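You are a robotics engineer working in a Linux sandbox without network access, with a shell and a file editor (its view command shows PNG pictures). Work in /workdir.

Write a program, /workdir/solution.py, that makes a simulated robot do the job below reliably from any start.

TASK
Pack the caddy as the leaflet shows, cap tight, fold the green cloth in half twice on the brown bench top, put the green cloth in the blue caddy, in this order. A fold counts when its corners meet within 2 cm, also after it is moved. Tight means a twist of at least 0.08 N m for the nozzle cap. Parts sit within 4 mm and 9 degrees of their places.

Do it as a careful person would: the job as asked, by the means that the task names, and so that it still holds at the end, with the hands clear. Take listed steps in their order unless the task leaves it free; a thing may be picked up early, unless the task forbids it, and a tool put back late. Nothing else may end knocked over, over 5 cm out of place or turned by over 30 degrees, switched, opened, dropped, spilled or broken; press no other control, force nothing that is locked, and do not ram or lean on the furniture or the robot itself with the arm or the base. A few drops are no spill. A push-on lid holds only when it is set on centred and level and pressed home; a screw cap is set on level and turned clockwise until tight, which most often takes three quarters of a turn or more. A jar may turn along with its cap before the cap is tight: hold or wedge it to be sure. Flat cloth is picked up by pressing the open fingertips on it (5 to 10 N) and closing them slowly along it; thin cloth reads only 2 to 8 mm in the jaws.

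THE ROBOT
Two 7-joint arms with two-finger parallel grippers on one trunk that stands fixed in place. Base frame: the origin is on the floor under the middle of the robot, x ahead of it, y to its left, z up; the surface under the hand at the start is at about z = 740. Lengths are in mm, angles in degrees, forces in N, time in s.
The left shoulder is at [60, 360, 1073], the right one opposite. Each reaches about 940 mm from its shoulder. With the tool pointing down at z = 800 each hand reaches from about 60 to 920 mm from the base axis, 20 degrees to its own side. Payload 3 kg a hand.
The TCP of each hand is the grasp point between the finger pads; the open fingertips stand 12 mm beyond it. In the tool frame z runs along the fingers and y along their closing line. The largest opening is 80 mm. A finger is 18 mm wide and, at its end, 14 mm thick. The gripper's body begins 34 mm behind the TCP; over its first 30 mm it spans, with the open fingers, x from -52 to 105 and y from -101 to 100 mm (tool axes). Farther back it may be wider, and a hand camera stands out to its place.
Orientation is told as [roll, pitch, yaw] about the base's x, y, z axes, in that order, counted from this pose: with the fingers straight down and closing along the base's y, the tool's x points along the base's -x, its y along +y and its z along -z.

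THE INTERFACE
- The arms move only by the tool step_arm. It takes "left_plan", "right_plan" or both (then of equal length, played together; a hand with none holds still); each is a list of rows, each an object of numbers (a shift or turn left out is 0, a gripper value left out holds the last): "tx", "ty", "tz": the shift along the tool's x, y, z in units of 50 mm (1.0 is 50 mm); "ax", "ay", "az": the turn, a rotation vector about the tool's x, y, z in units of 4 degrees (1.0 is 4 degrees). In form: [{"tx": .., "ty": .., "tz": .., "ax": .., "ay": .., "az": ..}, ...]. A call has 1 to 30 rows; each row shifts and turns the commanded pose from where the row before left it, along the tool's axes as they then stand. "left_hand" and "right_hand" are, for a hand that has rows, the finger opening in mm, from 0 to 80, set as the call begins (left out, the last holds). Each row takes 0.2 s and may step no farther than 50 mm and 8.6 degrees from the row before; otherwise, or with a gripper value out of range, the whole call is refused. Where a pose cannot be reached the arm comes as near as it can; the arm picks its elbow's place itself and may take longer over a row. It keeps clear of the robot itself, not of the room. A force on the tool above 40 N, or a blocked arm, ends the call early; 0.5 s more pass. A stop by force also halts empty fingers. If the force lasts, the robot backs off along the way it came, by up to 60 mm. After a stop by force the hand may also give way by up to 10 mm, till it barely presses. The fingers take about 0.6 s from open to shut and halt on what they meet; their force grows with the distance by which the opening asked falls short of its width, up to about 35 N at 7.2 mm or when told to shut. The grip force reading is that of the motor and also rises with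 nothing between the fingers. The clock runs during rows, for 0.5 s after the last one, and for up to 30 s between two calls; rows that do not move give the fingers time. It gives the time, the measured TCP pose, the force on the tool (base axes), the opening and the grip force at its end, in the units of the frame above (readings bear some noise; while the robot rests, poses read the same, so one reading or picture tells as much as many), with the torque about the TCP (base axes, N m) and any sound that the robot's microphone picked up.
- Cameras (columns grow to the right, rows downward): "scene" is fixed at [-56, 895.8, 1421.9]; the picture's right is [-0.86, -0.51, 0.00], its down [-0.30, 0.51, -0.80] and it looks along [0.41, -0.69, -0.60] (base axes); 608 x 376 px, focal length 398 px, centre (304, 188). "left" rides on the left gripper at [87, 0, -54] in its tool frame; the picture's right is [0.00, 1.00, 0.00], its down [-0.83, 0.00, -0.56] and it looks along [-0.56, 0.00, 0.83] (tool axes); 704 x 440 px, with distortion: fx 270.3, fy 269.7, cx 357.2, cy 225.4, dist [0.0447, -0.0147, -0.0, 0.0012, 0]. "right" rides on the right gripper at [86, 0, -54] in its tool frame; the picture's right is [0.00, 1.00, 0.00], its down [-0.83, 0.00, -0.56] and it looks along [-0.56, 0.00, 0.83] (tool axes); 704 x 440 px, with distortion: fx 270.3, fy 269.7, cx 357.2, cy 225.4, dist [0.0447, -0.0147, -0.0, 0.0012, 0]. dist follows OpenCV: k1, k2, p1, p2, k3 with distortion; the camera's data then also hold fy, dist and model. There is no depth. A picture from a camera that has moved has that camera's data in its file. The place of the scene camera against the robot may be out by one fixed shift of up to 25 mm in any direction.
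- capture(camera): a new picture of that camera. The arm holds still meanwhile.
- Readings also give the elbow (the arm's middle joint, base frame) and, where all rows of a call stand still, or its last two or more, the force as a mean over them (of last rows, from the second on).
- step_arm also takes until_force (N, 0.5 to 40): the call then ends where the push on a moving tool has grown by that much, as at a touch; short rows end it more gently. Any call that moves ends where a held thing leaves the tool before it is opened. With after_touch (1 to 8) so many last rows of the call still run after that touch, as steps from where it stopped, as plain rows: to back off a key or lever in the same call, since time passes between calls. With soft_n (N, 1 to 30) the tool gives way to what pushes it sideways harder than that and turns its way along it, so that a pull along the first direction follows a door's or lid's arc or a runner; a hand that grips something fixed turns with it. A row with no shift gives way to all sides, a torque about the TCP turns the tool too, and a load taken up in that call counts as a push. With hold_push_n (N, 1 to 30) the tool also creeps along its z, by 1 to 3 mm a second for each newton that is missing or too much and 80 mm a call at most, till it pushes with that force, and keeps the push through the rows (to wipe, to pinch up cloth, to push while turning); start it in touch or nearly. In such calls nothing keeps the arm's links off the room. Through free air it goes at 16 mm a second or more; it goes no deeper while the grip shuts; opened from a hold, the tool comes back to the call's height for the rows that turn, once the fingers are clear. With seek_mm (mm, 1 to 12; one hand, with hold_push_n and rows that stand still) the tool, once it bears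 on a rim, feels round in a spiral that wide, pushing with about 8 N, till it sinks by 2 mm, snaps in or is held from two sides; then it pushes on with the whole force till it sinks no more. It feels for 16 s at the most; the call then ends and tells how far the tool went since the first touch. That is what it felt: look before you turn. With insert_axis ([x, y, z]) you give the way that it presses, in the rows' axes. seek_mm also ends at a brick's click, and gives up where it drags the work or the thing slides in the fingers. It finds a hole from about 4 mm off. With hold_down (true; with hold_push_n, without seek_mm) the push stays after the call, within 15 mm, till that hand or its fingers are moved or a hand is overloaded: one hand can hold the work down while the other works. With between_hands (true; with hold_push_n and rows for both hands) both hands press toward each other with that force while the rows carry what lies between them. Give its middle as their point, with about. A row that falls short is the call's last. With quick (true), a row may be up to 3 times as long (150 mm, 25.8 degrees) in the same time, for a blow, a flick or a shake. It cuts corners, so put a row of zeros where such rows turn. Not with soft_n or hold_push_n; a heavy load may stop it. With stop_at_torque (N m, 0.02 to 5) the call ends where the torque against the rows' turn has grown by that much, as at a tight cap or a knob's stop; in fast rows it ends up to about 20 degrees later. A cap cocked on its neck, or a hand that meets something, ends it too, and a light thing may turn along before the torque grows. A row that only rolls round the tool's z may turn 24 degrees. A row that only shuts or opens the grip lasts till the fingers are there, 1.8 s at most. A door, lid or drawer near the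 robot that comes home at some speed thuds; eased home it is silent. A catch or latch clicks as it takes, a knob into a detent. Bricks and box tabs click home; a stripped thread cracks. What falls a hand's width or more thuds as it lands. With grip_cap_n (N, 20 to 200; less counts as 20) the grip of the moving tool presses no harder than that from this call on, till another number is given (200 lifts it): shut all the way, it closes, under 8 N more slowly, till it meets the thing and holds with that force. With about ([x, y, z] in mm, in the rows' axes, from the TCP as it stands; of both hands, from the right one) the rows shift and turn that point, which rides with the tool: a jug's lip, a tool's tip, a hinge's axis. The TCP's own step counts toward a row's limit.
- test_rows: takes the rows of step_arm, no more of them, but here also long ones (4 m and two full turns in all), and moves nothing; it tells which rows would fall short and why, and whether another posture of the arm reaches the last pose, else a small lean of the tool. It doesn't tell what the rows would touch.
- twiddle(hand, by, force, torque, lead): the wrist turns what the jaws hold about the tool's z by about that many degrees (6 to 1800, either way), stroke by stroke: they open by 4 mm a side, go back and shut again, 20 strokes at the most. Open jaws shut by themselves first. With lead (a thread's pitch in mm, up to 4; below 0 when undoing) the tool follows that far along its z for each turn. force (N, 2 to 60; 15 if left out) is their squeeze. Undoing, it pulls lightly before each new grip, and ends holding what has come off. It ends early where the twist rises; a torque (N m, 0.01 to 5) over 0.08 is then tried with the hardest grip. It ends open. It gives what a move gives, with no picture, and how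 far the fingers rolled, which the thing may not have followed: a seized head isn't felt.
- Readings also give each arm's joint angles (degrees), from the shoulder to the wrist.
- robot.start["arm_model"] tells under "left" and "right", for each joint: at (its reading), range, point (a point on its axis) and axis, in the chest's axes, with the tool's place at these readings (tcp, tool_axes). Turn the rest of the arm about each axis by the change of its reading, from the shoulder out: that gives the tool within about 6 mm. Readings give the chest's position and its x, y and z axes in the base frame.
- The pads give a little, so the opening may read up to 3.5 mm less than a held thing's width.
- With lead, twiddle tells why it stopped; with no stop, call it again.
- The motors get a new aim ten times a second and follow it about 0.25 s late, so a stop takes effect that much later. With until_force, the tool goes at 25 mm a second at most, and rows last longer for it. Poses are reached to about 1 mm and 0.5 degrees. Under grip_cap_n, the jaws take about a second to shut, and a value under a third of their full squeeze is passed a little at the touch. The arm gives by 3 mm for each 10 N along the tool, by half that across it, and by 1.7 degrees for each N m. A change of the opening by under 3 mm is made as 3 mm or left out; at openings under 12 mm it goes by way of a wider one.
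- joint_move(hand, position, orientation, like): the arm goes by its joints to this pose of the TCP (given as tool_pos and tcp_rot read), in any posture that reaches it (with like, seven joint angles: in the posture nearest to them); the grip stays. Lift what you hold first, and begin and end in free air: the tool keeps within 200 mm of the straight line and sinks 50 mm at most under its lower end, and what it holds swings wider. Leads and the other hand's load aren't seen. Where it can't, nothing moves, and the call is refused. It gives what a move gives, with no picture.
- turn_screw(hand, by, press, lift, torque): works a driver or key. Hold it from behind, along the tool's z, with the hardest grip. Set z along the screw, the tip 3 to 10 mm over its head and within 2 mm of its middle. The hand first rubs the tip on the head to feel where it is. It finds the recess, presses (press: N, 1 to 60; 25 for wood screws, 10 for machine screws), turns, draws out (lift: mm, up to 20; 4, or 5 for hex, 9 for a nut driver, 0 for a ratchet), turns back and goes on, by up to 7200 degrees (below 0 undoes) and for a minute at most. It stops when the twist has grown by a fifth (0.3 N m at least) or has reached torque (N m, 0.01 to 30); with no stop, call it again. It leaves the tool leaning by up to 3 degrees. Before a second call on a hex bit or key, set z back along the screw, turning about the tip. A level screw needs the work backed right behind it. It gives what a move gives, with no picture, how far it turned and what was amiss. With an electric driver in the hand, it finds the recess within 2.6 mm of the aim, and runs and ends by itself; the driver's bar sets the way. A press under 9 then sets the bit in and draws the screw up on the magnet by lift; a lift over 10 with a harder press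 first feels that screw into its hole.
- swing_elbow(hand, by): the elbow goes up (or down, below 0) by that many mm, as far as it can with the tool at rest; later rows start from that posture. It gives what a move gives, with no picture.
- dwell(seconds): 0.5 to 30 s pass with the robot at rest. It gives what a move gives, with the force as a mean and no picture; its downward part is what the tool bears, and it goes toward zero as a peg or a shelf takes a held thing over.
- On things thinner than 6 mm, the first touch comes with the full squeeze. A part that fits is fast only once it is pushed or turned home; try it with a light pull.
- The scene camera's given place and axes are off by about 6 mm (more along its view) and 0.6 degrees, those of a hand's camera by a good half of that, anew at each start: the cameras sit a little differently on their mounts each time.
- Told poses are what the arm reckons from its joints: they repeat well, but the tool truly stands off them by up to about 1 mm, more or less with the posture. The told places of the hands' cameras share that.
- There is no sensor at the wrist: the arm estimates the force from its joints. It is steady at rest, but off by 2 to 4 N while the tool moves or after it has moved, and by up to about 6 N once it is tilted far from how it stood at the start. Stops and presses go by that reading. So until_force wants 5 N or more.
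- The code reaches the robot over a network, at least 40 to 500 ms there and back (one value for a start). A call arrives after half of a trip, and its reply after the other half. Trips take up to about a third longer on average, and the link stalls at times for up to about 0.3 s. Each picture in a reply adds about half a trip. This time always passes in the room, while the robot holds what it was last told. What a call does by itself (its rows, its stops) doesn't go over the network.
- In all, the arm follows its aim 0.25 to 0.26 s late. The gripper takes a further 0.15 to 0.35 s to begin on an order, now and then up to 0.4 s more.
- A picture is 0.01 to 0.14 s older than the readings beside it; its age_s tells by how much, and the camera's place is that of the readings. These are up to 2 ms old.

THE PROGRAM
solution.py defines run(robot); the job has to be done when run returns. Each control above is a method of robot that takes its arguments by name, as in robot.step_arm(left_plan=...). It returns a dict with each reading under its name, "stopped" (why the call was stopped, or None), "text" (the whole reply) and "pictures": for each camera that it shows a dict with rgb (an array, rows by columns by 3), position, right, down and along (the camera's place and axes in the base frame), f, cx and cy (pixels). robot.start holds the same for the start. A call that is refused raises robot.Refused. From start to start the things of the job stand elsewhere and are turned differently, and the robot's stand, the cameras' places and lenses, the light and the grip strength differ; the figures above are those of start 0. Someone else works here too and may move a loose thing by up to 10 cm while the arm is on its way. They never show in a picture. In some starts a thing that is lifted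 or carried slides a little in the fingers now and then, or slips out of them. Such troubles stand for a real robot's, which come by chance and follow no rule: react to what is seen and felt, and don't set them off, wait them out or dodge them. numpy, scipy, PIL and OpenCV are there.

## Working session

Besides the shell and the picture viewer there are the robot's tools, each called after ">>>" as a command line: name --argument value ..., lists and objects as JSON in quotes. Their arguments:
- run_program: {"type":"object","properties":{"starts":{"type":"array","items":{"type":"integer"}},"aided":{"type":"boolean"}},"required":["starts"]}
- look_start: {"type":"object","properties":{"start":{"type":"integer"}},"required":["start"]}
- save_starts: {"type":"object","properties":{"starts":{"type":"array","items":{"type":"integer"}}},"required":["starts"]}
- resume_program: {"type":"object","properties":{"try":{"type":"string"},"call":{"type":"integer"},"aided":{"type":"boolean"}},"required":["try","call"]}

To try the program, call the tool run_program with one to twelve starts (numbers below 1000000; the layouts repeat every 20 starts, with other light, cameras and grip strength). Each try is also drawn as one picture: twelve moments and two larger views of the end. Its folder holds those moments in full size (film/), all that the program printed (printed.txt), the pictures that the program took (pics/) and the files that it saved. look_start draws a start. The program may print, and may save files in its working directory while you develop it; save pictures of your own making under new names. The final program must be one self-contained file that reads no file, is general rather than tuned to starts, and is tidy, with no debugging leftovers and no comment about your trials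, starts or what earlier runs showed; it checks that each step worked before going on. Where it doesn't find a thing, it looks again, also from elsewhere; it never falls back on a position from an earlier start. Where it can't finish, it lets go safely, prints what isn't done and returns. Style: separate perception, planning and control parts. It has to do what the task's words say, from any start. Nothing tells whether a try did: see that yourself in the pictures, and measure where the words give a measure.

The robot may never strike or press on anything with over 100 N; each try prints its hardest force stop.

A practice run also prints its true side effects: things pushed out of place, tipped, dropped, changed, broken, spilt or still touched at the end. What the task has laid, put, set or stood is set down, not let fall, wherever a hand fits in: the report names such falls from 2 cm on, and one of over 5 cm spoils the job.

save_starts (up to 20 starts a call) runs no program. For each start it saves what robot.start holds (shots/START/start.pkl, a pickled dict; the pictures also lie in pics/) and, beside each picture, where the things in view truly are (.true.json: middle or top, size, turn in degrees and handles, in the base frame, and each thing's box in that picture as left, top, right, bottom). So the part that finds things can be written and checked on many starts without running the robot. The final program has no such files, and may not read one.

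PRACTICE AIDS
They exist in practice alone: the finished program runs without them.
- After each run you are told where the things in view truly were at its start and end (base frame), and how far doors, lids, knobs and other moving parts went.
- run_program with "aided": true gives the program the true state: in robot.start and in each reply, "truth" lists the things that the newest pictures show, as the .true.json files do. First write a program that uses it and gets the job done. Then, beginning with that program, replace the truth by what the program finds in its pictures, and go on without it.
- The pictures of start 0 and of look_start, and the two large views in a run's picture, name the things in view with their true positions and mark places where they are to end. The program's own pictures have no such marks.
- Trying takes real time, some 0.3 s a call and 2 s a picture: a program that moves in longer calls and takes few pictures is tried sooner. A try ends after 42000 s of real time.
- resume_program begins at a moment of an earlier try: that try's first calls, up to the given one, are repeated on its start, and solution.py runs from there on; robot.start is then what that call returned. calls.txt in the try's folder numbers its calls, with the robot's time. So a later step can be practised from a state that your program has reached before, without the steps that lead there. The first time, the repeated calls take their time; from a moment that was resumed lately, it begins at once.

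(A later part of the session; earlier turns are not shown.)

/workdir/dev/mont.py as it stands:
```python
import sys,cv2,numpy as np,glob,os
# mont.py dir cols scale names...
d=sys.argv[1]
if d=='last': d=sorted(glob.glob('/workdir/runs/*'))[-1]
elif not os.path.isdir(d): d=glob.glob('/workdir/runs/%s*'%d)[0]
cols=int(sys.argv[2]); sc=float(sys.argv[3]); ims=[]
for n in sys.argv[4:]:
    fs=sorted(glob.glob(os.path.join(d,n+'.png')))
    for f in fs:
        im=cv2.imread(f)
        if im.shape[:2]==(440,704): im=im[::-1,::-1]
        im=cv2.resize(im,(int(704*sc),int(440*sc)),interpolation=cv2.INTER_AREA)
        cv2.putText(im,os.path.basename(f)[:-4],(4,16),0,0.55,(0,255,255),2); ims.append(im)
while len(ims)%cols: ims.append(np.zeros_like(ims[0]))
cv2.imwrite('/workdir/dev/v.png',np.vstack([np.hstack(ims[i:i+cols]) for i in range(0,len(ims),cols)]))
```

```bash
cd /workdir; for d in $(ls -d runs/007*); do echo $d; grep -vE "^t |as much as was asked" $d/log.txt | sed 's/outline.*//;s/np.float64//g' | cut -c1-200; done
```

```text
runs/007_start0
CLOTH  [[299, 512, 741], [262, 192, 741], [662, 142, 741], [698, 462, 741]] top 741.0 open 1.0 
CLOTH a1 [[298, 495, 741], [265, 211, 741], [664, 160, 741], [697, 443, 741]] top 757.0 open 0.95 
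CLOTH a2 [[623, 138, 761], [621, 147, 1019], [624, 543, 1022], [612, 540, 759]] top 1050.0 open 0.1 
CLOTH a3 [[591, 137, 741], [403, 145, 829], [404, 543, 828], [594, 536, 741]] top 859.0 open 0.65 
CLOTH a4 [[600, 134, 741], [569, 137, 743], [563, 532, 742], [588, 533, 741]] top 769.0 open 0.47 
CLOTH a5 [[601, 134, 741], [570, 137, 743], [560, 529, 743], [587, 532, 741]] top 772.0 open 0.47 
FOLD1 31.20897306865447 27.23967694375247
   TXT ['left hand out of reach, approached as far as the arm can: row 2 (row 2: the arm would meet the other arm; short by 10.0 mm and 7.0 degrees)']
   STOP stopped in row 1 (left hand): the arm was blocked (arm near the other arm); the commanded pose is now the measured one
   TXT ['left hand out of reach, approached as far as the arm can: row 1 (row 1: the arm would meet the other arm; short by 22.0 mm and 0.0 degrees)', 'right hand out of reach, approached as far as th
CLOTH b1 [[601, 134, 741], [570, 137, 743], [560, 529, 743], [587, 532, 741]] top 772.0 open 0.47 
   TXT ['right hand out of reach, approached as far as the arm can: row 1 (row 1: the arm would meet the other arm; short by 14.0 mm and 0.0 degrees)']
CLOTH b2 [[601, 134, 741], [570, 137, 743], [560, 529, 743], [587, 532, 741]] top 772.0 open 0.47 
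   TXT ['right hand out of reach, approached as far as the arm can: row 1 (row 1: the arm would meet the other arm; short by 11.0 mm and 0.0 degrees)']
CLOTH b3 [[601, 134, 741], [570, 137, 743], [560, 529, 743], [587, 532, 741]] top 772.0 open 0.47 
CLOTH b4 [[601, 134, 741], [570, 137, 743], [560, 529, 743], [587, 532, 741]] top 772.0 open 0.47 
CLOTH b5 [[601, 134, 741], [570, 137, 743], [560, 529, 743], [587, 532, 741]] top 772.0 open 0.47 
FOLD2 398.24615503479754
   TXT ['right hand out of reach, approached as far as the arm can: row 20 (row 20: the arm is stretched; short by 11.0 mm and 5.0 degrees)']
   TXT ['right hand out of reach, approached as far as the arm can: row 1 (row 1: the arm is stretched; short by 37.0 mm and 0.0 degrees)']
CLOTH c1 [[601, 134, 741], [570, 137, 743], [560, 529, 743], [587, 532, 741]] top 772.0 open 0.47 
   TXT ['left hand out of reach, approached as far as the arm can: row 8 (row 8: the arm would meet the other arm; short by 11.0 mm and 2.0 degrees)']
CLOTH c2 [[601, 134, 741], [570, 137, 743], [560, 529, 743], [587, 532, 741]] top 772.0 open 0.47 
   TXT ['left hand out of reach, approached as far as the arm can: row 2 (row 2: the arm would meet the other arm; short by 11.0 mm and 1.0 degrees)']
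CLOTH c3 [[601, 134, 741], [570, 137, 743], [560, 529, 743], [587, 532, 741]] top 772.0 open 0.47 
CLOTH c4 [[601, 134, 741], [570, 137, 743], [560, 529, 743], [587, 532, 741]] top 772.0 open 0.47 
FINAL 398.24615503479754 [[181. 159. 741.]
 [150. 162. 743.]
 [140. 554. 743.]
 [167. 557. 741.]]
runs/007_start13
CLOTH  [[484, 394, 741], [483, 72, 741], [886, 67, 741], [885, 389, 741]] top 741.0 open 1.0 
CLOTH pulled [[407, 374, 741], [380, 97, 742], [766, 6, 741], [807, 325, 741]] top 772.0 open 0.99 
CLOTH a1 [[417, 370, 741], [380, 96, 742], [766, 24, 741], [814, 305, 741]] top 772.0 open 0.94 
CLOTH a2 [[644, 37, 760], [644, 47, 1018], [641, 441, 1021], [632, 439, 760]] top 1048.0 open 0.09 
CLOTH a3 [[616, 39, 741], [422, 47, 828], [420, 441, 828], [612, 438, 741]] top 858.0 open 0.66 
CLOTH a4 [[622, 36, 741], [583, 39, 742], [571, 431, 742], [603, 436, 741]] top 769.0 open 0.47 
CLOTH a5 [[622, 37, 741], [587, 47, 742], [570, 436, 743], [604, 437, 741]] top 771.0 open 0.47 
FOLD1 36.41428291206625 34.07345007480164
   TXT ['left hand out of reach, approached as far as the arm can: row 3 (row 3: the arm would meet the other arm; short by 9.0 mm and 7.0 degrees)']
   TXT ['left hand out of reach, approached as far as the arm can: row 1 (row 1: the arm would meet the other arm; short by 44.0 mm and 0.0 degrees)']
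CLOTH b1 [[622, 37, 741], [587, 47, 742], [570, 436, 743], [604, 437, 741]] top 771.0 open 0.47 
   TXT ['right hand out of reach, approached as far as the arm can: row 1 (row 1: the arm would meet the other arm; short by 14.0 mm and 0.0 degrees)']
CLOTH b2 [[622, 37, 741], [587, 47, 742], [570, 436, 743], [604, 437, 741]] top 771.0 open 0.47 
   TXT ['left hand out of reach, approached as far as the arm can: row 5 (row 5: the arm would meet the other arm; short by 16.0 mm and 1.0 degrees)']
CLOTH b3 [[622, 37, 741], [587, 47, 742], [570, 436, 743], [604, 437, 741]] top 771.0 open 0.47 
CLOTH b4 [[622, 37, 741], [587, 47, 742], [570, 436, 743], [604, 437, 741]] top 771.0 open 0.47 
CLOTH b5 [[622, 37, 741], [587, 47, 742], [570, 436, 743], [604, 437, 741]] top 771.0 open 0.47 
FOLD2 402.3791744114002
CLOTH c1 [[615, 43, 741], [579, 53, 743], [557, 433, 742], [591, 438, 741]] top 758.0 open 0.44 
   TXT ['left hand out of reach, approached as far as the arm can: row 2 (row 2: the arm would meet the other arm; short by 12.0 mm and 2.0 degrees)']
CLOTH c2 [[603, 70, 741], [578, 115, 743], [462, 132, 882], [486, 249, 743]] top 931.0 open 0.22 
CLOTH c3 [[603, 70, 741], [578, 115, 743], [491, 156, 812], [485, 234, 756]] top 869.0 open 0.2 
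CLOTH c4 [[603, 70, 741], [578, 114, 743], [489, 158, 762], [485, 234, 756]] top 809.0 open 0.2 
FINAL 202.5956564193813 [[ 33. 195. 741.]
 [  8. 239. 743.]
 [-81. 283. 762.]
 [-85. 359. 756.]]
runs/007_start15
CLOTH  [[439, 509, 741], [398, 190, 741], [797, 135, 741], [838, 454, 741]] top 741.0 open 1.0 
CLOTH a1 [[438, 492, 741], [402, 207, 741], [800, 152, 741], [836, 435, 741]] top 756.0 open 0.95 
CLOTH a2 [[637, 137, 762], [641, 148, 1020], [638, 547, 1019], [639, 539, 760]] top 1051.0 open 0.08 
CLOTH a3 [[613, 142, 741], [421, 148, 825], [419, 547, 826], [607, 542, 741]] top 857.0 open 0.65 
CLOTH a4 [[622, 142, 741], [592, 143, 743], [585, 541, 742], [609, 539, 741]] top 770.0 open 0.49 
CLOTH a5 [[622, 142, 741], [593, 144, 743], [586, 538, 743], [608, 539, 741]] top 770.0 open 0.49 
FOLD1 29.13760456866693 22.11334438749598
   TXT ['left hand out of reach, approached as far as the arm can: row 1 (row 1: the arm would meet the other arm; short by 10.0 mm and 7.0 degrees)']
   TXT ['left hand out of reach, approached as far as the arm can: row 1 (row 1: the arm would meet the other arm; short by 35.0 mm and 0.0 degrees)']
CLOTH b1 [[622, 142, 741], [593, 144, 743], [586, 538, 743], [608, 539, 741]] top 770.0 open 0.49 
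   TXT ['left hand out of reach, approached as far as the arm can: row 2 (row 2: the arm would meet the other arm; short by 15.0 mm and 1.0 degrees)']
CLOTH b2 [[622, 142, 741], [593, 144, 743], [586, 538, 743], [608, 539, 741]] top 770.0 open 0.49 
CLOTH b3 [[622, 142, 741], [593, 144, 743], [586, 538, 743], [608, 539, 741]] top 770.0 open 0.49 
CLOTH b4 [[622, 142, 741], [593, 144, 743], [586, 538, 743], [608, 539, 741]] top 770.0 open 0.49 
CLOTH b5 [[622, 142, 741], [593, 144, 743], [586, 538, 743], [608, 539, 741]] top 770.0 open 0.49 
FOLD2 397.63802635059943
   TXT ['right hand out of reach, approached as far as the arm can: row 23 (row 23: the arm is stretched; short by 10.0 mm and 6.0 degrees)']
   TXT ['right hand out of reach, approached as far as the arm can: row 1 (row 1: the arm is stretched; short by 40.0 mm and 0.0 degrees)']
CLOTH c1 [[622, 142, 741], [593, 144, 743], [586, 538, 743], [608, 539, 741]] top 770.0 open 0.49 
   TXT ['left hand out of reach, approached as far as the arm can: row 4 (row 4: the arm would meet the other arm; short by 13.0 mm and 2.0 degrees)']
CLOTH c2 [[622, 142, 741], [593, 144, 743], [586, 538, 743], [608, 539, 741]] top 770.0 open 0.49 
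   TXT ['left hand out of reach, approached as far as the arm can: row 5 (row 5: the arm would meet the other arm; short by 11.0 mm and 1.0 degrees)']
CLOTH c3 [[622, 142, 741], [593, 144, 743], [586, 538, 743], [608, 539, 741]] top 770.0 open 0.49 
CLOTH c4 [[622, 142, 741], [593, 144, 743], [586, 538, 743], [608, 539, 741]] top 770.0 open 0.49 
FINAL 397.63802635059943 [[ 52. 167. 741.]
 [ 23. 169. 743.]
 [ 16. 563. 743.]
 [ 38. 564. 741.]]
runs/007_start7
CLOTH  [[352, 316, 741], [369, -5, 741], [771, 11, 741], [755, 332, 741]] top 741.0 open 1.0 
   TXT ['right hand out of reach, approached as far as the arm can: row 12 (row 12: the arm would meet the other arm; short by 25.0 mm and 0.0 degrees)']
   TXT ['right hand out of reach, approached as far as the arm can: row 1 (row 1: the arm would meet the other arm; short by 27.0 mm and 0.0 degrees)']
CLOTH pulled [[352, 316, 741], [369, -5, 741], [771, 11, 741], [755, 332, 741]] top 741.0 open 1.0 
   TXT ['left hand out of reach, approached as far as the arm can: row 1 (row 1: the arm would meet the other arm; short by 19.0 mm and 0.0 degrees)']
   TXT ['left hand out of reach, approached as far as the arm can: row 1 (row 1: the arm would meet the other arm; short by 43.0 mm and 0.0 degrees)']
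CLOTH a1 [[352, 316, 741], [369, -5, 741], [771, 11, 741], [755, 332, 741]] top 741.0 open 1.0 
CLOTH a2 [[352, 316, 741], [369, -5, 741], [771, 11, 741], [755, 332, 741]] top 741.0 open 1.0 
CLOTH a3 [[352, 316, 741], [369, -5, 741], [771, 11, 741], [755, 332, 741]] top 741.0 open 1.0 
   STOP stopped in row 5 (left hand): the force on the tool passed its limit at 48 N (the readings are from after the stop) (hand on the other arm); the comma
CLOTH a4 [[352, 316, 741], [369, -5, 741], [771, 11, 741], [755, 332, 741]] top 741.0 open 1.0 
CLOTH a5 [[352, 316, 741], [369, -5, 741], [771, 11, 741], [755, 332, 741]] top 741.0 open 1.0 
FOLD1 321.4498405661449 321.39850653044425
   STOP stopped in row 3 (left hand): the force on the tool passed its limit at 63 N (the readings are from after the stop) (hand on the other arm); the comma
   STOP stopped in row 8 (left hand): the arm was blocked (hand on the other arm); the commanded pose is now the measured one
   TXT ['right hand out of reach, approached as far as the arm can: row 1 (row 1: the arm would meet the other arm; short by 20.0 mm and 0.0 degrees)']
CLOTH b1 [[352, 316, 741], [369, -5, 741], [771, 11, 741], [755, 332, 741]] top 741.0 open 1.0 
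   TXT ['left hand out of reach, approached as far as the arm can: row 18 (row 18: the arm would meet the other arm; short by 5.0 mm and 1.0 degrees)']
CLOTH b2 [[352, 316, 741], [369, -5, 741], [771, 11, 741], [755, 332, 741]] top 741.0 open 1.0 
   TXT ['left hand out of reach, approached as far as the arm can: row 1 (row 1: the arm would meet the other arm; short by 15.0 mm and 2.0 degrees)']
CLOTH b3 [[352, 316, 741], [369, -5, 741], [771, 11, 741], [755, 332, 741]] top 741.0 open 1.0 
   TXT ['right hand out of reach, approached as far as the arm can: row 3 (row 3: the arm would meet the other arm; short by 15.0 mm and 0.0 degrees)']
CLOTH b4 [[352, 316, 741], [369, -5, 741], [771, 11, 741], [755, 332, 741]] top 741.0 open 1.0 
CLOTH b5 [[352, 316, 741], [369, -5, 741], [771, 11, 741], [755, 332, 741]] top 741.0 open 1.0 
FOLD2 518.2528340491733
   STOP stopped in row 19 (left hand): the arm was blocked (arm near the other arm); the commanded pose is now the measured one
   TXT ['left hand out of reach, approached as far as the arm can: row 19 (row 19: the arm would meet the other arm; short by 5.0 mm and 4.0 degrees)', 'right hand out of reach, approached as far as t
   TXT ['right hand out of reach, approached as far as the arm can: row 4 (row 4: the arm would meet the other arm; short by 32.0 mm and 0.0 degrees)']
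CLOTH c1 [[352, 316, 741], [369, -5, 741], [771, 11, 741], [755, 332, 741]] top 741.0 open 1.0 
   TXT ['left hand out of reach, approached as far as the arm can: row 2 (row 2: the arm would meet the other arm; short by 13.0 mm and 2.0 degrees)']
CLOTH c2 [[352, 316, 741], [369, -5, 741], [771, 11, 741], [755, 332, 741]] top 741.0 open 1.0 
   TXT ['left hand out of reach, approached as far as the arm can: row 2 (row 2: the arm would meet the other arm; short by 8.0 mm and 0.0 degrees)']
CLOTH c3 [[352, 316, 741], [369, -5, 741], [771, 11, 741], [755, 332, 741]] top 741.0 open 1.0 
CLOTH c4 [[352, 316, 741], [369, -5, 741], [771, 11, 741], [755, 332, 741]] top 741.0 open 1.0 
FINAL 518.2528340491733 [[-118.  491.  741.]
 [-101.  170.  741.]
 [ 301.  186.  741.]
 [ 285.  507.  741.]]
```

```bash
cd /workdir
grep -A9 FOLD1 runs/007_start15/log.txt | cut -c1-190; grep -B3 -A5 "CLOTH a4" runs/007_start15/log.txt | cut -c1-190;  grep -B8 "CLOTH c1" runs/007_start13/log.txt | cut -c1-190; python3 dev/mont.py 007_start15 4 0.55 a0l a0r a3l a3r a4l a4r a5l a5r
```

```text
FOLD1 29.13760456866693 22.11334438749598
t 37.1 (194) r [477.6, 154.9, 872.6] [0.0, 0.2, 89.8] e [-1.4  0.9 -2.4] F [0.8, 0.4, -0.5] w 39.8 0.0 q [ 24  38  31 100 -26  49 -23]
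t 46.0 (209) r [465.4, 168.9, 861.3] [-0.3, 0.1, 15.3] e [ 1.7 -1.3  1.3] F [0.3, -0.1, -0.6] w 39.8 0.1 q [ 37  37  17 100 -15  46  46]
t 46.0 (209) l [591.9, 238.8, 862.2] [0.0, 0.2, -129.7] e [-2.8 65.1  2.2] F [-1.3, 1.0, 0.1] w 39.8 0.0 q [-60  68  80 122 -76  70 -72]
   TXT ['left hand out of reach, approached as far as the arm can: row 1 (row 1: the arm would meet the other arm; short by 10.0 mm and 7.0 degrees)']
t 46.8 (211) r [465.3, 169.5, 834.3] [-0.3, 0.1, 15.3] e [ 1.6 -0.7 72.3] F [-0.8, -0.2, 1.2] w 39.8 0.0 q [ 38  40  16  99 -16  44  47]
t 46.8 (211) l [591.7, 238.7, 862.3] [0.0, 0.2, -129.7] e [ -3.   65.  100.3] F [-1.1, 1.0, 0.2] w 39.8 0.0 q [-60  68  80 122 -76  70 -72]
   TXT ['left hand out of reach, approached as far as the arm can: row 1 (row 1: the arm would meet the other arm; short by 35.0 mm and 0.0 degrees)']
t 49.3 (215) r [464.7, 169.2, 819.9] [-0.3, 0.1, 15.3] e [-0.6 -0.3 -0.4] F [0.9, -0.8, 2.2] w 39.8 0.2 q [ 38  41  16  99 -16  42  47]
t 51.9 (218) l [591.5, 238.0, 848.8] [0.0, 0.2, -129.7] e [-0.2 -0.7  0.5] F [-1.3, 0.8, 1.6] w 39.8 0.1 q [-60  68  78 122 -77  69 -72]
CLOTH a3 [[613, 142, 741], [421, 148, 825], [419, 547, 826], [607, 542, 741]] top 857.0 open 0.65 outline [[415, 548], [414, 148], [613, 142], [607, 542]]
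t 33.0 (178) l [573.5, 530.0, 765.3] [0.1, -0.4, 90.1] e [0.5 0.  0.3] F [-1.3, -1.1, 1.6] w 2.7 5.7 q [-22  32   3 127  -5  22  76]
t 33.0 (178) r [577.2, 154.9, 763.6] [0.2, 0.1, 89.9] e [-1.8  0.9 -1.4] F [0.0, 1.7, 1.4] w 2.7 8.8 q [ 27  60  24  76 -28  50 -31]
CLOTH a4 [[622, 142, 741], [592, 143, 743], [585, 541, 742], [609, 539, 741]] top 770.0 open 0.49 outline [[463, 547], [465, 145], [622, 142], [609, 539]]
t 34.5 (188) l [573.6, 529.9, 764.8] [0.1, -0.4, 90.1] e [ 0.6 -0.1 -0.2] F [-1.2, -0.4, 1.0] w 39.8 0.1 q [-22  32   3 127  -5  22  76]
t 34.5 (188) r [577.3, 155.1, 762.9] [0.2, 0.2, 89.8] e [-1.7  1.1 -2.1] F [0.3, 0.7, 0.7] w 39.8 0.0 q [ 27  60  24  76 -28  50 -31]
t 35.7 (190) l [572.4, 530.0, 874.7] [0.1, -0.4, 90.1] e [-0.6  0.  -0.3] F [-1.0, -0.2, 0.0] w 39.8 0.1 q [-22  16   4 130  -3  34  74]
t 35.7 (190) r [578.2, 154.7, 872.9] [0.2, 0.2, 89.8] e [-0.8  0.7 -2.1] F [0.6, 0.7, -0.2] w 39.8 0.0 q [ 24  49  28  79 -24  58 -33]
CLOTH a5 [[622, 142, 741], [593, 144, 743], [586, 538, 743], [608, 539, 741]] top 770.0 open 0.49 outline [[462, 546], [465, 144], [622, 142], [608, 539]]
t 98.9 (363) r [563.8, 251.1, 761.4] [0.2, 0.3, 90.1] e [-1.  -0.2 -0.6] F [-1.6, 0.8, 1.9] w 40.0 0.0 q [ 42  77  19  41 -21  64 -34]
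t 98.9 (363) l [564.0, 421.7, 761.5] [0.0, -0.1, -90.3] e [-0.8 -0.6 -0.5] F [-0.5, 0.0, -0.3] w 40.0 0.1 q [-83  81  73 126 -93  70 -48]
t 101.2 (377) r [565.3, 251.7, 756.1] [0.1, 0.3, 90.0] e [0.5 0.4 8.1] F [-0.9, 0.9, 2.6] w 40.0 0.1 q [ 43  79  19  39 -21  65 -34]
   STOP stopped in row 7 (right hand): the force on the tool changed by as much as was asked; the commanded pose now lies on the row's line, as far along as t
t 103.3 (392) l [564.5, 421.7, 756.5] [0.1, -0.1, -90.3] e [-0.2 -0.6  8.5] F [-0.4, -0.1, 2.0] w 40.0 0.1 q [-83  81  72 126 -93  70 -48]
   STOP stopped in row 6 (left hand): the force on the tool changed by as much as was asked; the commanded pose now lies on the row's line, as far along as th
t 110.0 (427) r [565.6, 251.7, 755.1] [-0.2, 0.2, 90.0] e [ 0.3  0.  -1. ] F [-1.4, 0.8, 7.1] w 0.0 23.2 q [ 43  78  19  39 -21  64 -34]
t 110.0 (427) l [564.5, 421.7, 756.2] [0.2, 0.1, -90.4] e [ 0.   0.  -0.3] F [-1.1, 0.1, 6.3] w 3.0 7.8 q [-82  80  72 126 -93  69 -48]
CLOTH c1 [[615, 43, 741], [579, 53, 743], [557, 433, 742], [591, 438, 741]] top 758.0 open 0.44 outline [[471, 448], [472, 48], [615, 43], [591, 438]]
```

View /workdir/dev/v.png

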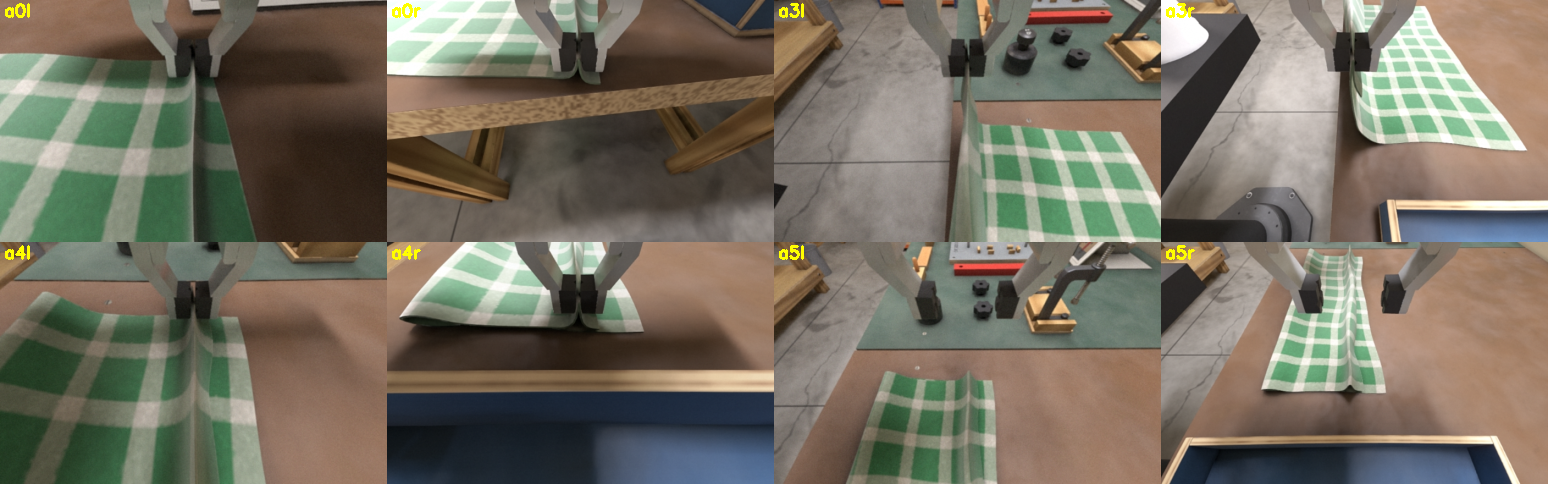

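```bash
cd /workdir; ls; ls dev runs
```

```text
dev
pics
runs
shots
solution.py
start0
dev:
e1.py
e2.py
e3.py
e4.py
e5.py
e6.py
lib0.py
lib1.py
m1.py
m_left0.png
m_left1.png
m_right0.png
m_right1.png
m_scene0.png
m_scene1.png
mont.py
v.png
v2.png

runs:
002_start0
003_start0
004_start0
004_start20
004_start40
005_start0
005_start100
005_start20
005_start40
005_start60
005_start80
006_start0
006_start20
006_start40
006_start60
007_start0
007_start13
007_start15
007_start7
```

```bash
cd /workdir; cat dev/lib1.py; cat dev/e6.py; cat dev/mont.py
```

```text
import numpy as np, cv2, pickle, os, re, time
from scipy.spatial.transform import Rotation as Rot
np.set_printoptions(precision=1,suppress=True,linewidth=200)
R0=np.diag([-1.,1,-1])
def rot(r,p,y): return Rot.from_euler('xyz',[r,p,y],degrees=True).as_matrix()@R0
def rpy(R): return Rot.from_matrix(R@R0).as_euler('xyz',degrees=True)
def turn(axis,deg): a=np.array(axis,float); return Rot.from_rotvec(a/np.linalg.norm(a)*np.radians(deg)).as_matrix()
def unit(v): v=np.array(v,float); return v/np.linalg.norm(v)
UP=np.array([0,0,1.])
H=('left','right')
def start_no():
    m=re.search(r'start(\d+)',os.getcwd()); return int(m.group(1)) if m else -1
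class Bot:
    def __init__(s,robot):
        s.r=robot; s.last=robot.start; s.cmd={h:s.pose(h) for h in H}; s.t0=time.time()
    def pose(s,h): return np.array(s.last[h+'_tool_pos'],float), rot(*s.last[h+'_tcp_rot'])
    def rows(s,ways,step=45,turn=8):
        cur={h:s.cmd[h] for h in ways}; out={h:[] for h in ways}
        for k in range(len(next(iter(ways.values())))):
            n=1; rv={}
            for h in ways:
                p,R=cur[h]; q,Q=ways[h][k]; rv[h]=Rot.from_matrix(R.T@Q).as_rotvec()
                n=int(max(n,np.ceil(np.linalg.norm(q-p)/step),np.ceil(np.degrees(np.linalg.norm(rv[h]))/turn)))
            for h in ways:
                p,R=cur[h]; q,Q=ways[h][k]; d=(q-p)/n; dR=Rot.from_rotvec(rv[h]/n).as_matrix()
                for i in range(n):
                    t=R.T@d/50; a=np.degrees(rv[h]/n)/4
                    out[h].append(dict(zip(('tx','ty','tz','ax','ay','az'),map(float,[*t,*a])))); R=R@dR
                cur[h]=(np.array(q,float),Q)
        return out,cur
    def move(s,ways,step=45,turn=8,grip=None,rest=0,**kw):
        rows,cur=s.rows(ways,step,turn)
        for h in rows: rows[h]+=[{}]*rest
        for i in range(0,len(next(iter(rows.values()))),30):
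            a={h+'_plan':rows[h][i:i+30] for h in rows}
            if grip is not None: a.update({h+'_hand':grip for h in rows})
            s.last=s.r.step_arm(**a,**kw)
            if s.last['stopped']: break
        for h in rows:
            p=s.pose(h); err=p[0]-cur[h][0]
            s.cmd[h]=p if s.last['stopped'] or 'hold_push_n' in kw or np.linalg.norm(err)>4 else cur[h]
            s.show(h,err)
        if s.last['stopped']: print('   STOP',s.last['stopped'][:150])
        ex=[l for l in s.last['text'].split('\n') if not re.match(r'(left_|right_|time|chest|stopped|left joints|right joints)',l)]
        ex=[l for l in ex if not l.startswith('stops so far')]
        if ex: print('   TXT',ex)
        return s.last
    def go(s,h,p,R=None,**kw): return s.move({h:[(np.array(p,float),s.cmd[h][1] if R is None else R)]},**kw)
    def shift(s,hs,d,**kw): return s.move({h:[(s.cmd[h][0]+d,s.cmd[h][1])] for h in hs},**kw)
    def grip(s,hs,w,n=1,**kw): return s.move({h:[s.cmd[h]]*n for h in hs},grip=w,**kw)
    def sync(s,r):
        s.last=r; s.cmd={h:s.pose(h) for h in H}
        print('   TXT',[l for l in r['text'].split('\n') if not re.match(r'(left_|right_|time|chest|left joints|right joints)',l)])
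    def show(s,h,err=None):
        l=s.last
        print('t',l['time'],'(%d)'%(time.time()-s.t0),h[0],l[h+'_tool_pos'],l[h+'_tcp_rot'],'e',err,'F',l[h+'_ft_force'],'w',l[h+'_grip_width'],l[h+'_finger_force'],'q',np.round(l[h+'_joint angles']).astype(int))
    def snap(s,cam,name):
        r=s.r.capture(camera=cam)
        pic=r['pictures'][cam]
        pickle.dump(dict(pic=pic,truth=r.get('truth'),last={k:v for k,v in s.last.items() if k!='pictures'}),open(name+'.pkl','wb'))
        cv2.imwrite(name+'.png',pic['rgb'][...,::-1]); return r
def find(truth,name):
    if isinstance(truth,dict): truth=truth.get('things',truth)
    return [t for t in truth if t['name']==name]
CAM=np.array([[0,1,0],[-.8285,0,-.56],[-.56,0,.8285]]).T
def look_at(cam,target):
    cam=np.array(cam,float); a=unit(np.array(target,float)-cam)
    r=unit(np.cross(UP,a)); d=np.cross(a,r)
    u,_,v=np.linalg.svd(np.array([r,d,a]).T@CAM.T); R=u@v
    return cam-R@np.array([87,0,-54.]),R
def cloth(r,tag=''):
    t=find(r['truth'],'green cloth')
    if not t: return None
    t=t[0]; c=np.array(t['own_corners'])
    print('CLOTH',tag,c.astype(int).tolist(),'top',t['top_z'],'open',t['lies_open'],'outline',np.array(t['corners'])[:,:2].astype(int).tolist())
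    return c
_log=open('log.txt','a',buffering=1)
import builtins
def print(*a,**k): builtins.print(*a,file=_log,**k)
def press(b,hs,F):
    """press the open fingertips on the cloth in small steps"""
    f0={h:np.array(b.last[h+'_ft_force']) for h in hs}; t0={h:np.array(b.last[h+'_wrist_torque']) for h in hs}
    for i in range(10):
        f={h:b.last[h+'_ft_force'][2]-f0[h][2] for h in hs}
        print('   press',{h:(round(f[h],1),np.round(np.array(b.last[h+'_wrist_torque'])-t0[h],2).tolist(),round(b.cmd[h][0][2],1)) for h in hs})
        if all(f[h]>F-1.5 for h in hs): break
        b.move({h:[(b.cmd[h][0]-UP*(0 if f[h]>F-1.5 else np.clip((F-f[h])/7,0.4,1.2)),b.cmd[h][1])] for h in hs},rest=1)
SH={'left':np.array([60,360.]),'right':np.array([60,-360.])}
def yaw_to(b,h,p,yaw):
    """go with explicit yaw unwinding"""
    y0=b.yaw[h]; n=int(max(1,np.ceil(abs(yaw-y0)/60))); p0=b.cmd[h][0]
    b.yaw[h]=yaw
    return [(p0+(p-p0)*k/6,rot(0,0,y0+(yaw-y0)*k/6)) for k in range(1,7)]
def pinch(b,spots,tag,op=40,F=7):
    hs=list(spots)
    b.move({h:yaw_to(b,h,np.array([*spots[h][0][:2],860.]),spots[h][1]) for h in hs},grip=op)
    b.move({h:[(np.array([*spots[h][0][:2],z]),b.cmd[h][1]) for z in (780,762)] for h in hs})
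    for h in hs:
        b.go(h,b.cmd[h][0]-UP*14,step=1.5,until_force=5)
    b.grip(hs,0,n=5,hold_push_n=F)
    for h in hs: b.snap(h,tag+h[0])
def pair(b,poses,**kw):
    """poses: (right hand position, direction of the left hand from it in degrees)"""
    d=b.cmd['left'][0]-b.cmd['right'][0]; W=np.linalg.norm(d[:2]); a0=np.degrees(np.arctan2(d[1],d[0]))
    p0=b.cmd['right'][0]; ways={h:[] for h in H}; R={h:b.cmd[h][1] for h in H}; ap=a0
    for p,a in poses:
        p=np.array(p,float); n=int(max(1,np.ceil(abs(a-ap)/5)))
        for k in range(1,n+1):
            q=p0+(p-p0)*k/n; ak=ap+(a-ap)*k/n; T=turn(UP,ak-a0)
            ways['right'].append((q,T@R['right'])); ways['left'].append((q+turn(UP,ak)@[W,0,0],T@R['left']))
        p0,ap=p,a
    for h in H: b.yaw[h]+=ap-a0
    b.move(ways,**kw)
def heading(b):
    d=b.cmd['left'][0]-b.cmd['right'][0]; return np.degrees(np.arctan2(d[1],d[0]))
def both(b,tag):
    b.snap('left',tag+'l'); return cloth(b.snap('right',tag+'r'),tag)
def release(b,tag):
    b.grip(H,40); b.shift(H,UP*110); return both(b,tag)
def run(robot):
    b=Bot(robot); b.yaw={h:0 for h in H}
    A,B,C,D=cloth(robot.start)
    if A[1]<B[1] or C[0]<B[0]:
        cs=sorted([A,B,C,D],key=lambda c:c[0]); B,A=sorted(cs[:2],key=lambda c:c[1]); C,D=sorted(cs[2:],key=lambda c:c[1])
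    own=np.array(find(robot.start['truth'],'green cloth')[0]['own_corners']); idx=[int(np.argmin(np.linalg.norm(own-c,axis=1))) for c in (A,B,C,D)]
    cad=[t for t in find(robot.start['truth'],'blue caddy') if 'top' in t][0]['top']; cx,cy=cad[0],cad[1]-35
    wall=cy+148
    ex=unit(C-B); ey=np.cross(UP,ex); th=np.degrees(np.arctan2(ex[1],ex[0]))
    IN,SIDE=31,12
    gl=C+ey*IN-ex*SIDE
    pull=max(0,np.linalg.norm(gl[:2]-SH['left'])-760)*1.1
    spots={'right':(B+ey*IN+ex*(SIDE+4),th)}
    if pull>0:
        pinch(b,spots,'p0'); b.shift(['right'],UP*20-ex*pull,step=20); spots={}
        A,B,C,D=cloth(b.snap('left','p1'),'pulled')[idx]
        gl=C+ey*IN-ex*SIDE
    spots['left']=(gl,th)
    pinch(b,spots,'a0'); both(b,'a1')
    x0=max(cx-140,410); x1=x0+160; yc=wall+60
    hang=320-IN-20+12
    p=b.cmd['right'][0]; a=heading(b)
    pair(b,[([p[0],p[1],830],a),([min(p[0],380),max(p[1],yc),740+hang+30],a),([x1+45,yc+SIDE,740+hang+30],90)],step=30,rest=2)
    both(b,'a2')
    pair(b,[([x1-15,yc+SIDE,740+hang-10],90),([x0-15,yc+SIDE,740+hang-165],90)],step=20)
    A,B,C,D=both(b,'a3')[idx]
    tg={'right':A+[-34,SIDE,0],'left':D+[-34,-SIDE,0]}
    b.move({h:[(np.array([tg[h][0]+dx,tg[h][1],z]),b.cmd[h][1]) for dx,z in ((-90,835),(-40,795),(0,765))] for h in H},step=20)
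    both(b,'a4')
    A,B,C,D=release(b,'a5')[idx]
    print('FOLD1',np.linalg.norm(A-B),np.linalg.norm(C-D))
    far=(A+B)/2; ey=unit((C+D)/2-far); ex=np.cross(ey,UP); th=np.degrees(np.arctan2(ex[1],ex[0]))
    b.shift(['right'],np.array([-100,0,0]))
    pinch(b,{'right':(far+ey*IN-ex*(155-SIDE),th),'left':(far+ey*IN-ex*SIDE,th-180)},'b0'); both(b,'b1')
    hang=400-IN-20+12; yc=wall+35
    p=b.cmd['right'][0]; a=heading(b)
    pair(b,[([p[0],p[1]+20,830],a),([x0+SIDE,yc+40,740+hang+30],0),([x0+SIDE,yc-45,740+hang+30],0)],step=30,rest=2)
    both(b,'b2')
    pair(b,[([x0+SIDE,yc+15,740+hang-10],0),([x0+SIDE,yc+210,740+hang-205],0)],step=20)
    A,B,C,D=both(b,'b3')[idx]
    W=np.linalg.norm(b.cmd['left'][0]-b.cmd['right'][0])
    t=(C+D)/2+[-SIDE,34,0]; tg={'left':t,'right':t-[W,0,0]}
    b.move({h:[(np.array([tg[h][0],tg[h][1]+dx,z]),b.cmd[h][1]) for dx,z in ((110,855),(45,800),(0,768))] for h in H},step=20)
    both(b,'b4')
    c=release(b,'b5')[idx]
    print('FOLD2',np.linalg.norm(c[:,None]-c[None],axis=2).max())
    m=c.mean(0)
    b.shift(['left'],np.array([0,150,0]))
    pinch(b,{'right':(m+[-IN,SIDE,0],90),'left':(m+[-IN,195-SIDE,0],-90)},'c0'); both(b,'c1')
    hang=160-IN-20+12
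    p=b.cmd['right'][0]; a=heading(b); W=np.linalg.norm(b.cmd['left'][0]-p)
    pair(b,[([p[0]-20,p[1],830],a),([p[0]-20,p[1],740+hang+70],90),([cx+W/2,cy+100,740+hang+70],180),([cx+W/2,cy-45-10,740+hang+70],180)],step=25,rest=2)
    both(b,'c2')
    y=cy+35-80
    pair(b,[([cx+W/2,y-10,746+hang+15],180),([cx+W/2,y+12,746+hang-12],180),([cx+W/2,y+160-34,746+28],180)],step=15)
    both(b,'c3')
    c=release(b,'c4')[idx]
    print('FINAL',np.linalg.norm(c[:,None]-c[None],axis=2).max(),c-[cx,cy+35,0])
import sys,cv2,numpy as np,glob,os
# mont.py dir cols scale names...
d=sys.argv[1]
if d=='last': d=sorted(glob.glob('/workdir/runs/*'))[-1]
elif not os.path.isdir(d): d=glob.glob('/workdir/runs/%s*'%d)[0]
cols=int(sys.argv[2]); sc=float(sys.argv[3]); ims=[]
for n in sys.argv[4:]:
    fs=sorted(glob.glob(os.path.join(d,n+'.png')))
    for f in fs:
        im=cv2.imread(f)
        if im.shape[:2]==(440,704): im=im[::-1,::-1]
        im=cv2.resize(im,(int(704*sc),int(440*sc)),interpolation=cv2.INTER_AREA)
        cv2.putText(im,os.path.basename(f)[:-4],(4,16),0,0.55,(0,255,255),2); ims.append(im)
while len(ims)%cols: ims.append(np.zeros_like(ims[0]))
cv2.imwrite('/workdir/dev/v.png',np.vstack([np.hstack(ims[i:i+cols]) for i in range(0,len(ims),cols)]))
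```

View /workdir/start0/pics/000_scene.png

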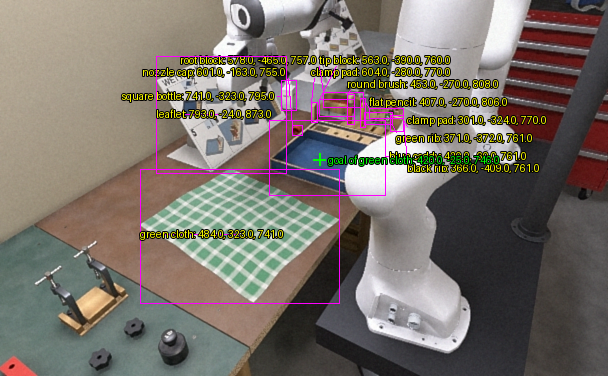

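```bash
cd /workdir; ls runs/002_start0 runs/002_start0/pics | head -80; python3 dev/mont.py 002 2 1.0 'top*'; cat shots/0/pics/*left.true.json | head -c 5000
```

```text
runs/002_start0:
calls.txt
film
film.png
leaf0.pkl
leaf0.png
leaf1.pkl
leaf1.png
leaf2.pkl
leaf2.png
leaf3.pkl
leaf3.png
leaf4.pkl
leaf4.png
leaf5.pkl
leaf5.png
leaf6.pkl
leaf6.png
pics
printed.txt
solution.py
top0.pkl
top0.png
top1.pkl
top1.png
top2.pkl
top2.png
top3.pkl
top3.png
top4.pkl
top4.png
top5.pkl
top5.png

runs/002_start0/pics:
000_left.json
000_left.png
000_right.json
000_right.png
000_scene.json
000_scene.png
003_right.json
003_right.png
006_right.json
006_right.png
008_right.json
008_right.png
011_right.json
011_right.png
013_right.json
013_right.png
015_right.json
015_right.png
018_right.json
018_right.png
020_right.json
020_right.png
022_right.json
022_right.png
025_right.json
025_right.png
027_right.json
027_right.png
029_right.json
029_right.png
032_right.json
032_right.png
{"time_s": 0.0, "things": [{"name": "square bottle", "centre": [741.0, -323.0, 795.0], "size": [44.0, 44.0, 110.0], "yaw": -169.0, "tilt": 0, "foot_top_z": [740.0, 850.0], "box": [-9, 254, 72, 323]}, {"name": "round brush", "centre": [453.0, -270.0, 808.0], "size": [22.0, 22.0, 126.0], "yaw": -90.0, "tilt": 0, "foot_top_z": [745.0, 871.0]}, {"name": "flat pencil", "centre": [407.0, -270.0, 806.0], "size": [14.0, 8.0, 122.0], "yaw": -90.0, "tilt": 0, "foot_top_z": [745.0, 867.0]}, {"name": "clamp pad", "centre": [301.0, -324.0, 770.0], "size": [40.0, 12.0, 60.0], "yaw": -11.0, "tilt": 0, "foot_top_z": [740.0, 800.0]}, {"name": "clamp pad", "centre": [604.0, -280.0, 770.0], "size": [40.0, 12.0, 60.0], "yaw": -74.0, "tilt": 0, "foot_top_z": [740.0, 800.0], "box": [-9, 180, 36, 209]}, {"name": "nozzle cap", "centre": [601.0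, -163.0, 755.0], "size": [30.0, 30.0, 40.0], "yaw": -84.0, "tilt": 90, "foot_top_z": [740.0, 770.0], "box": [86, 177, 128, 202]}, {"name": "green cloth", "centre": [484.0, 323.0, 741.0], "corners": [[262.0, 192.0, 741.0], [662.0, 142.0, 741.0], [698.0, 462.0, 741.0], [299.0, 512.0, 741.0]], "top_z": 741.0, "own_corners": [[299.0, 512.0, 741.0], [262.0, 192.0, 741.0], [662.0, 142.0, 741.0], [698.0, 462.0, 741.0]], "lies_open": 1.0, "box": [345, -3, 724, 245]}, {"name": "brown bench top", "top": [595.0, 135.0, 740.0], "size": [900.0, 680.0], "yaw": -90.0}, {"name": "blue caddy", "top": [420.0, -25.0, 746.0], "size": [214.0, 250.0], "yaw": -90.0}, {"name": "tip block", "centre": [563.0, -390.0, 760.0], "size": [51.0, 137.0, 40.0], "yaw": -90.0, "tilt": 0, "foot_top_z": [740.0, 780.0]}, {"name": "root block", "centre": [578.0, -465.0, 757.0], "size": [20.0, 167.0, 34.0], "yaw": -90.0, "tilt": 0, "foot_top_z": [740.0, 774.0]}, {"name": "green rib", "centre": [371.0, -372.0, 761.0], "size": [6.0, 155.0, 34.0], "yaw": -90.0, "tilt": 0, "foot_top_z": [744.0, 778.0]}, {"name": "blue caddy", "centre": [420.0, -60.0, 761.0], "size": [296.0, 262.0, 42.0], "yaw": -90.0, "tilt": 0, "foot_top_z": [740.0, 782.0], "box": [-9, -3, 299, 162]}, {"name": "leaflet", "centre": [793.0, -24.0, 873.0], "size": [420.0, 193.0, 265.0], "yaw": -90.0, "tilt": 0, "foot_top_z": [740.0, 1005.0], "box": [-3, 244, 381, 454]}, {"name": "black rib", "centre": [366.0, -409.0, 761.0], "size": [6.0, 144.0, 34.0], "yaw": -90.0, "tilt": 0, "foot_top_z": [744.0, 778.0]}, {"name": "hinge bracket", "centre": [548.0, -520.0, 754.0], "size": [18.0, 76.0, 28.0], "yaw": -90.0, "tilt": 0, "foot_top_z": [740.0, 768.0]}]}
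```

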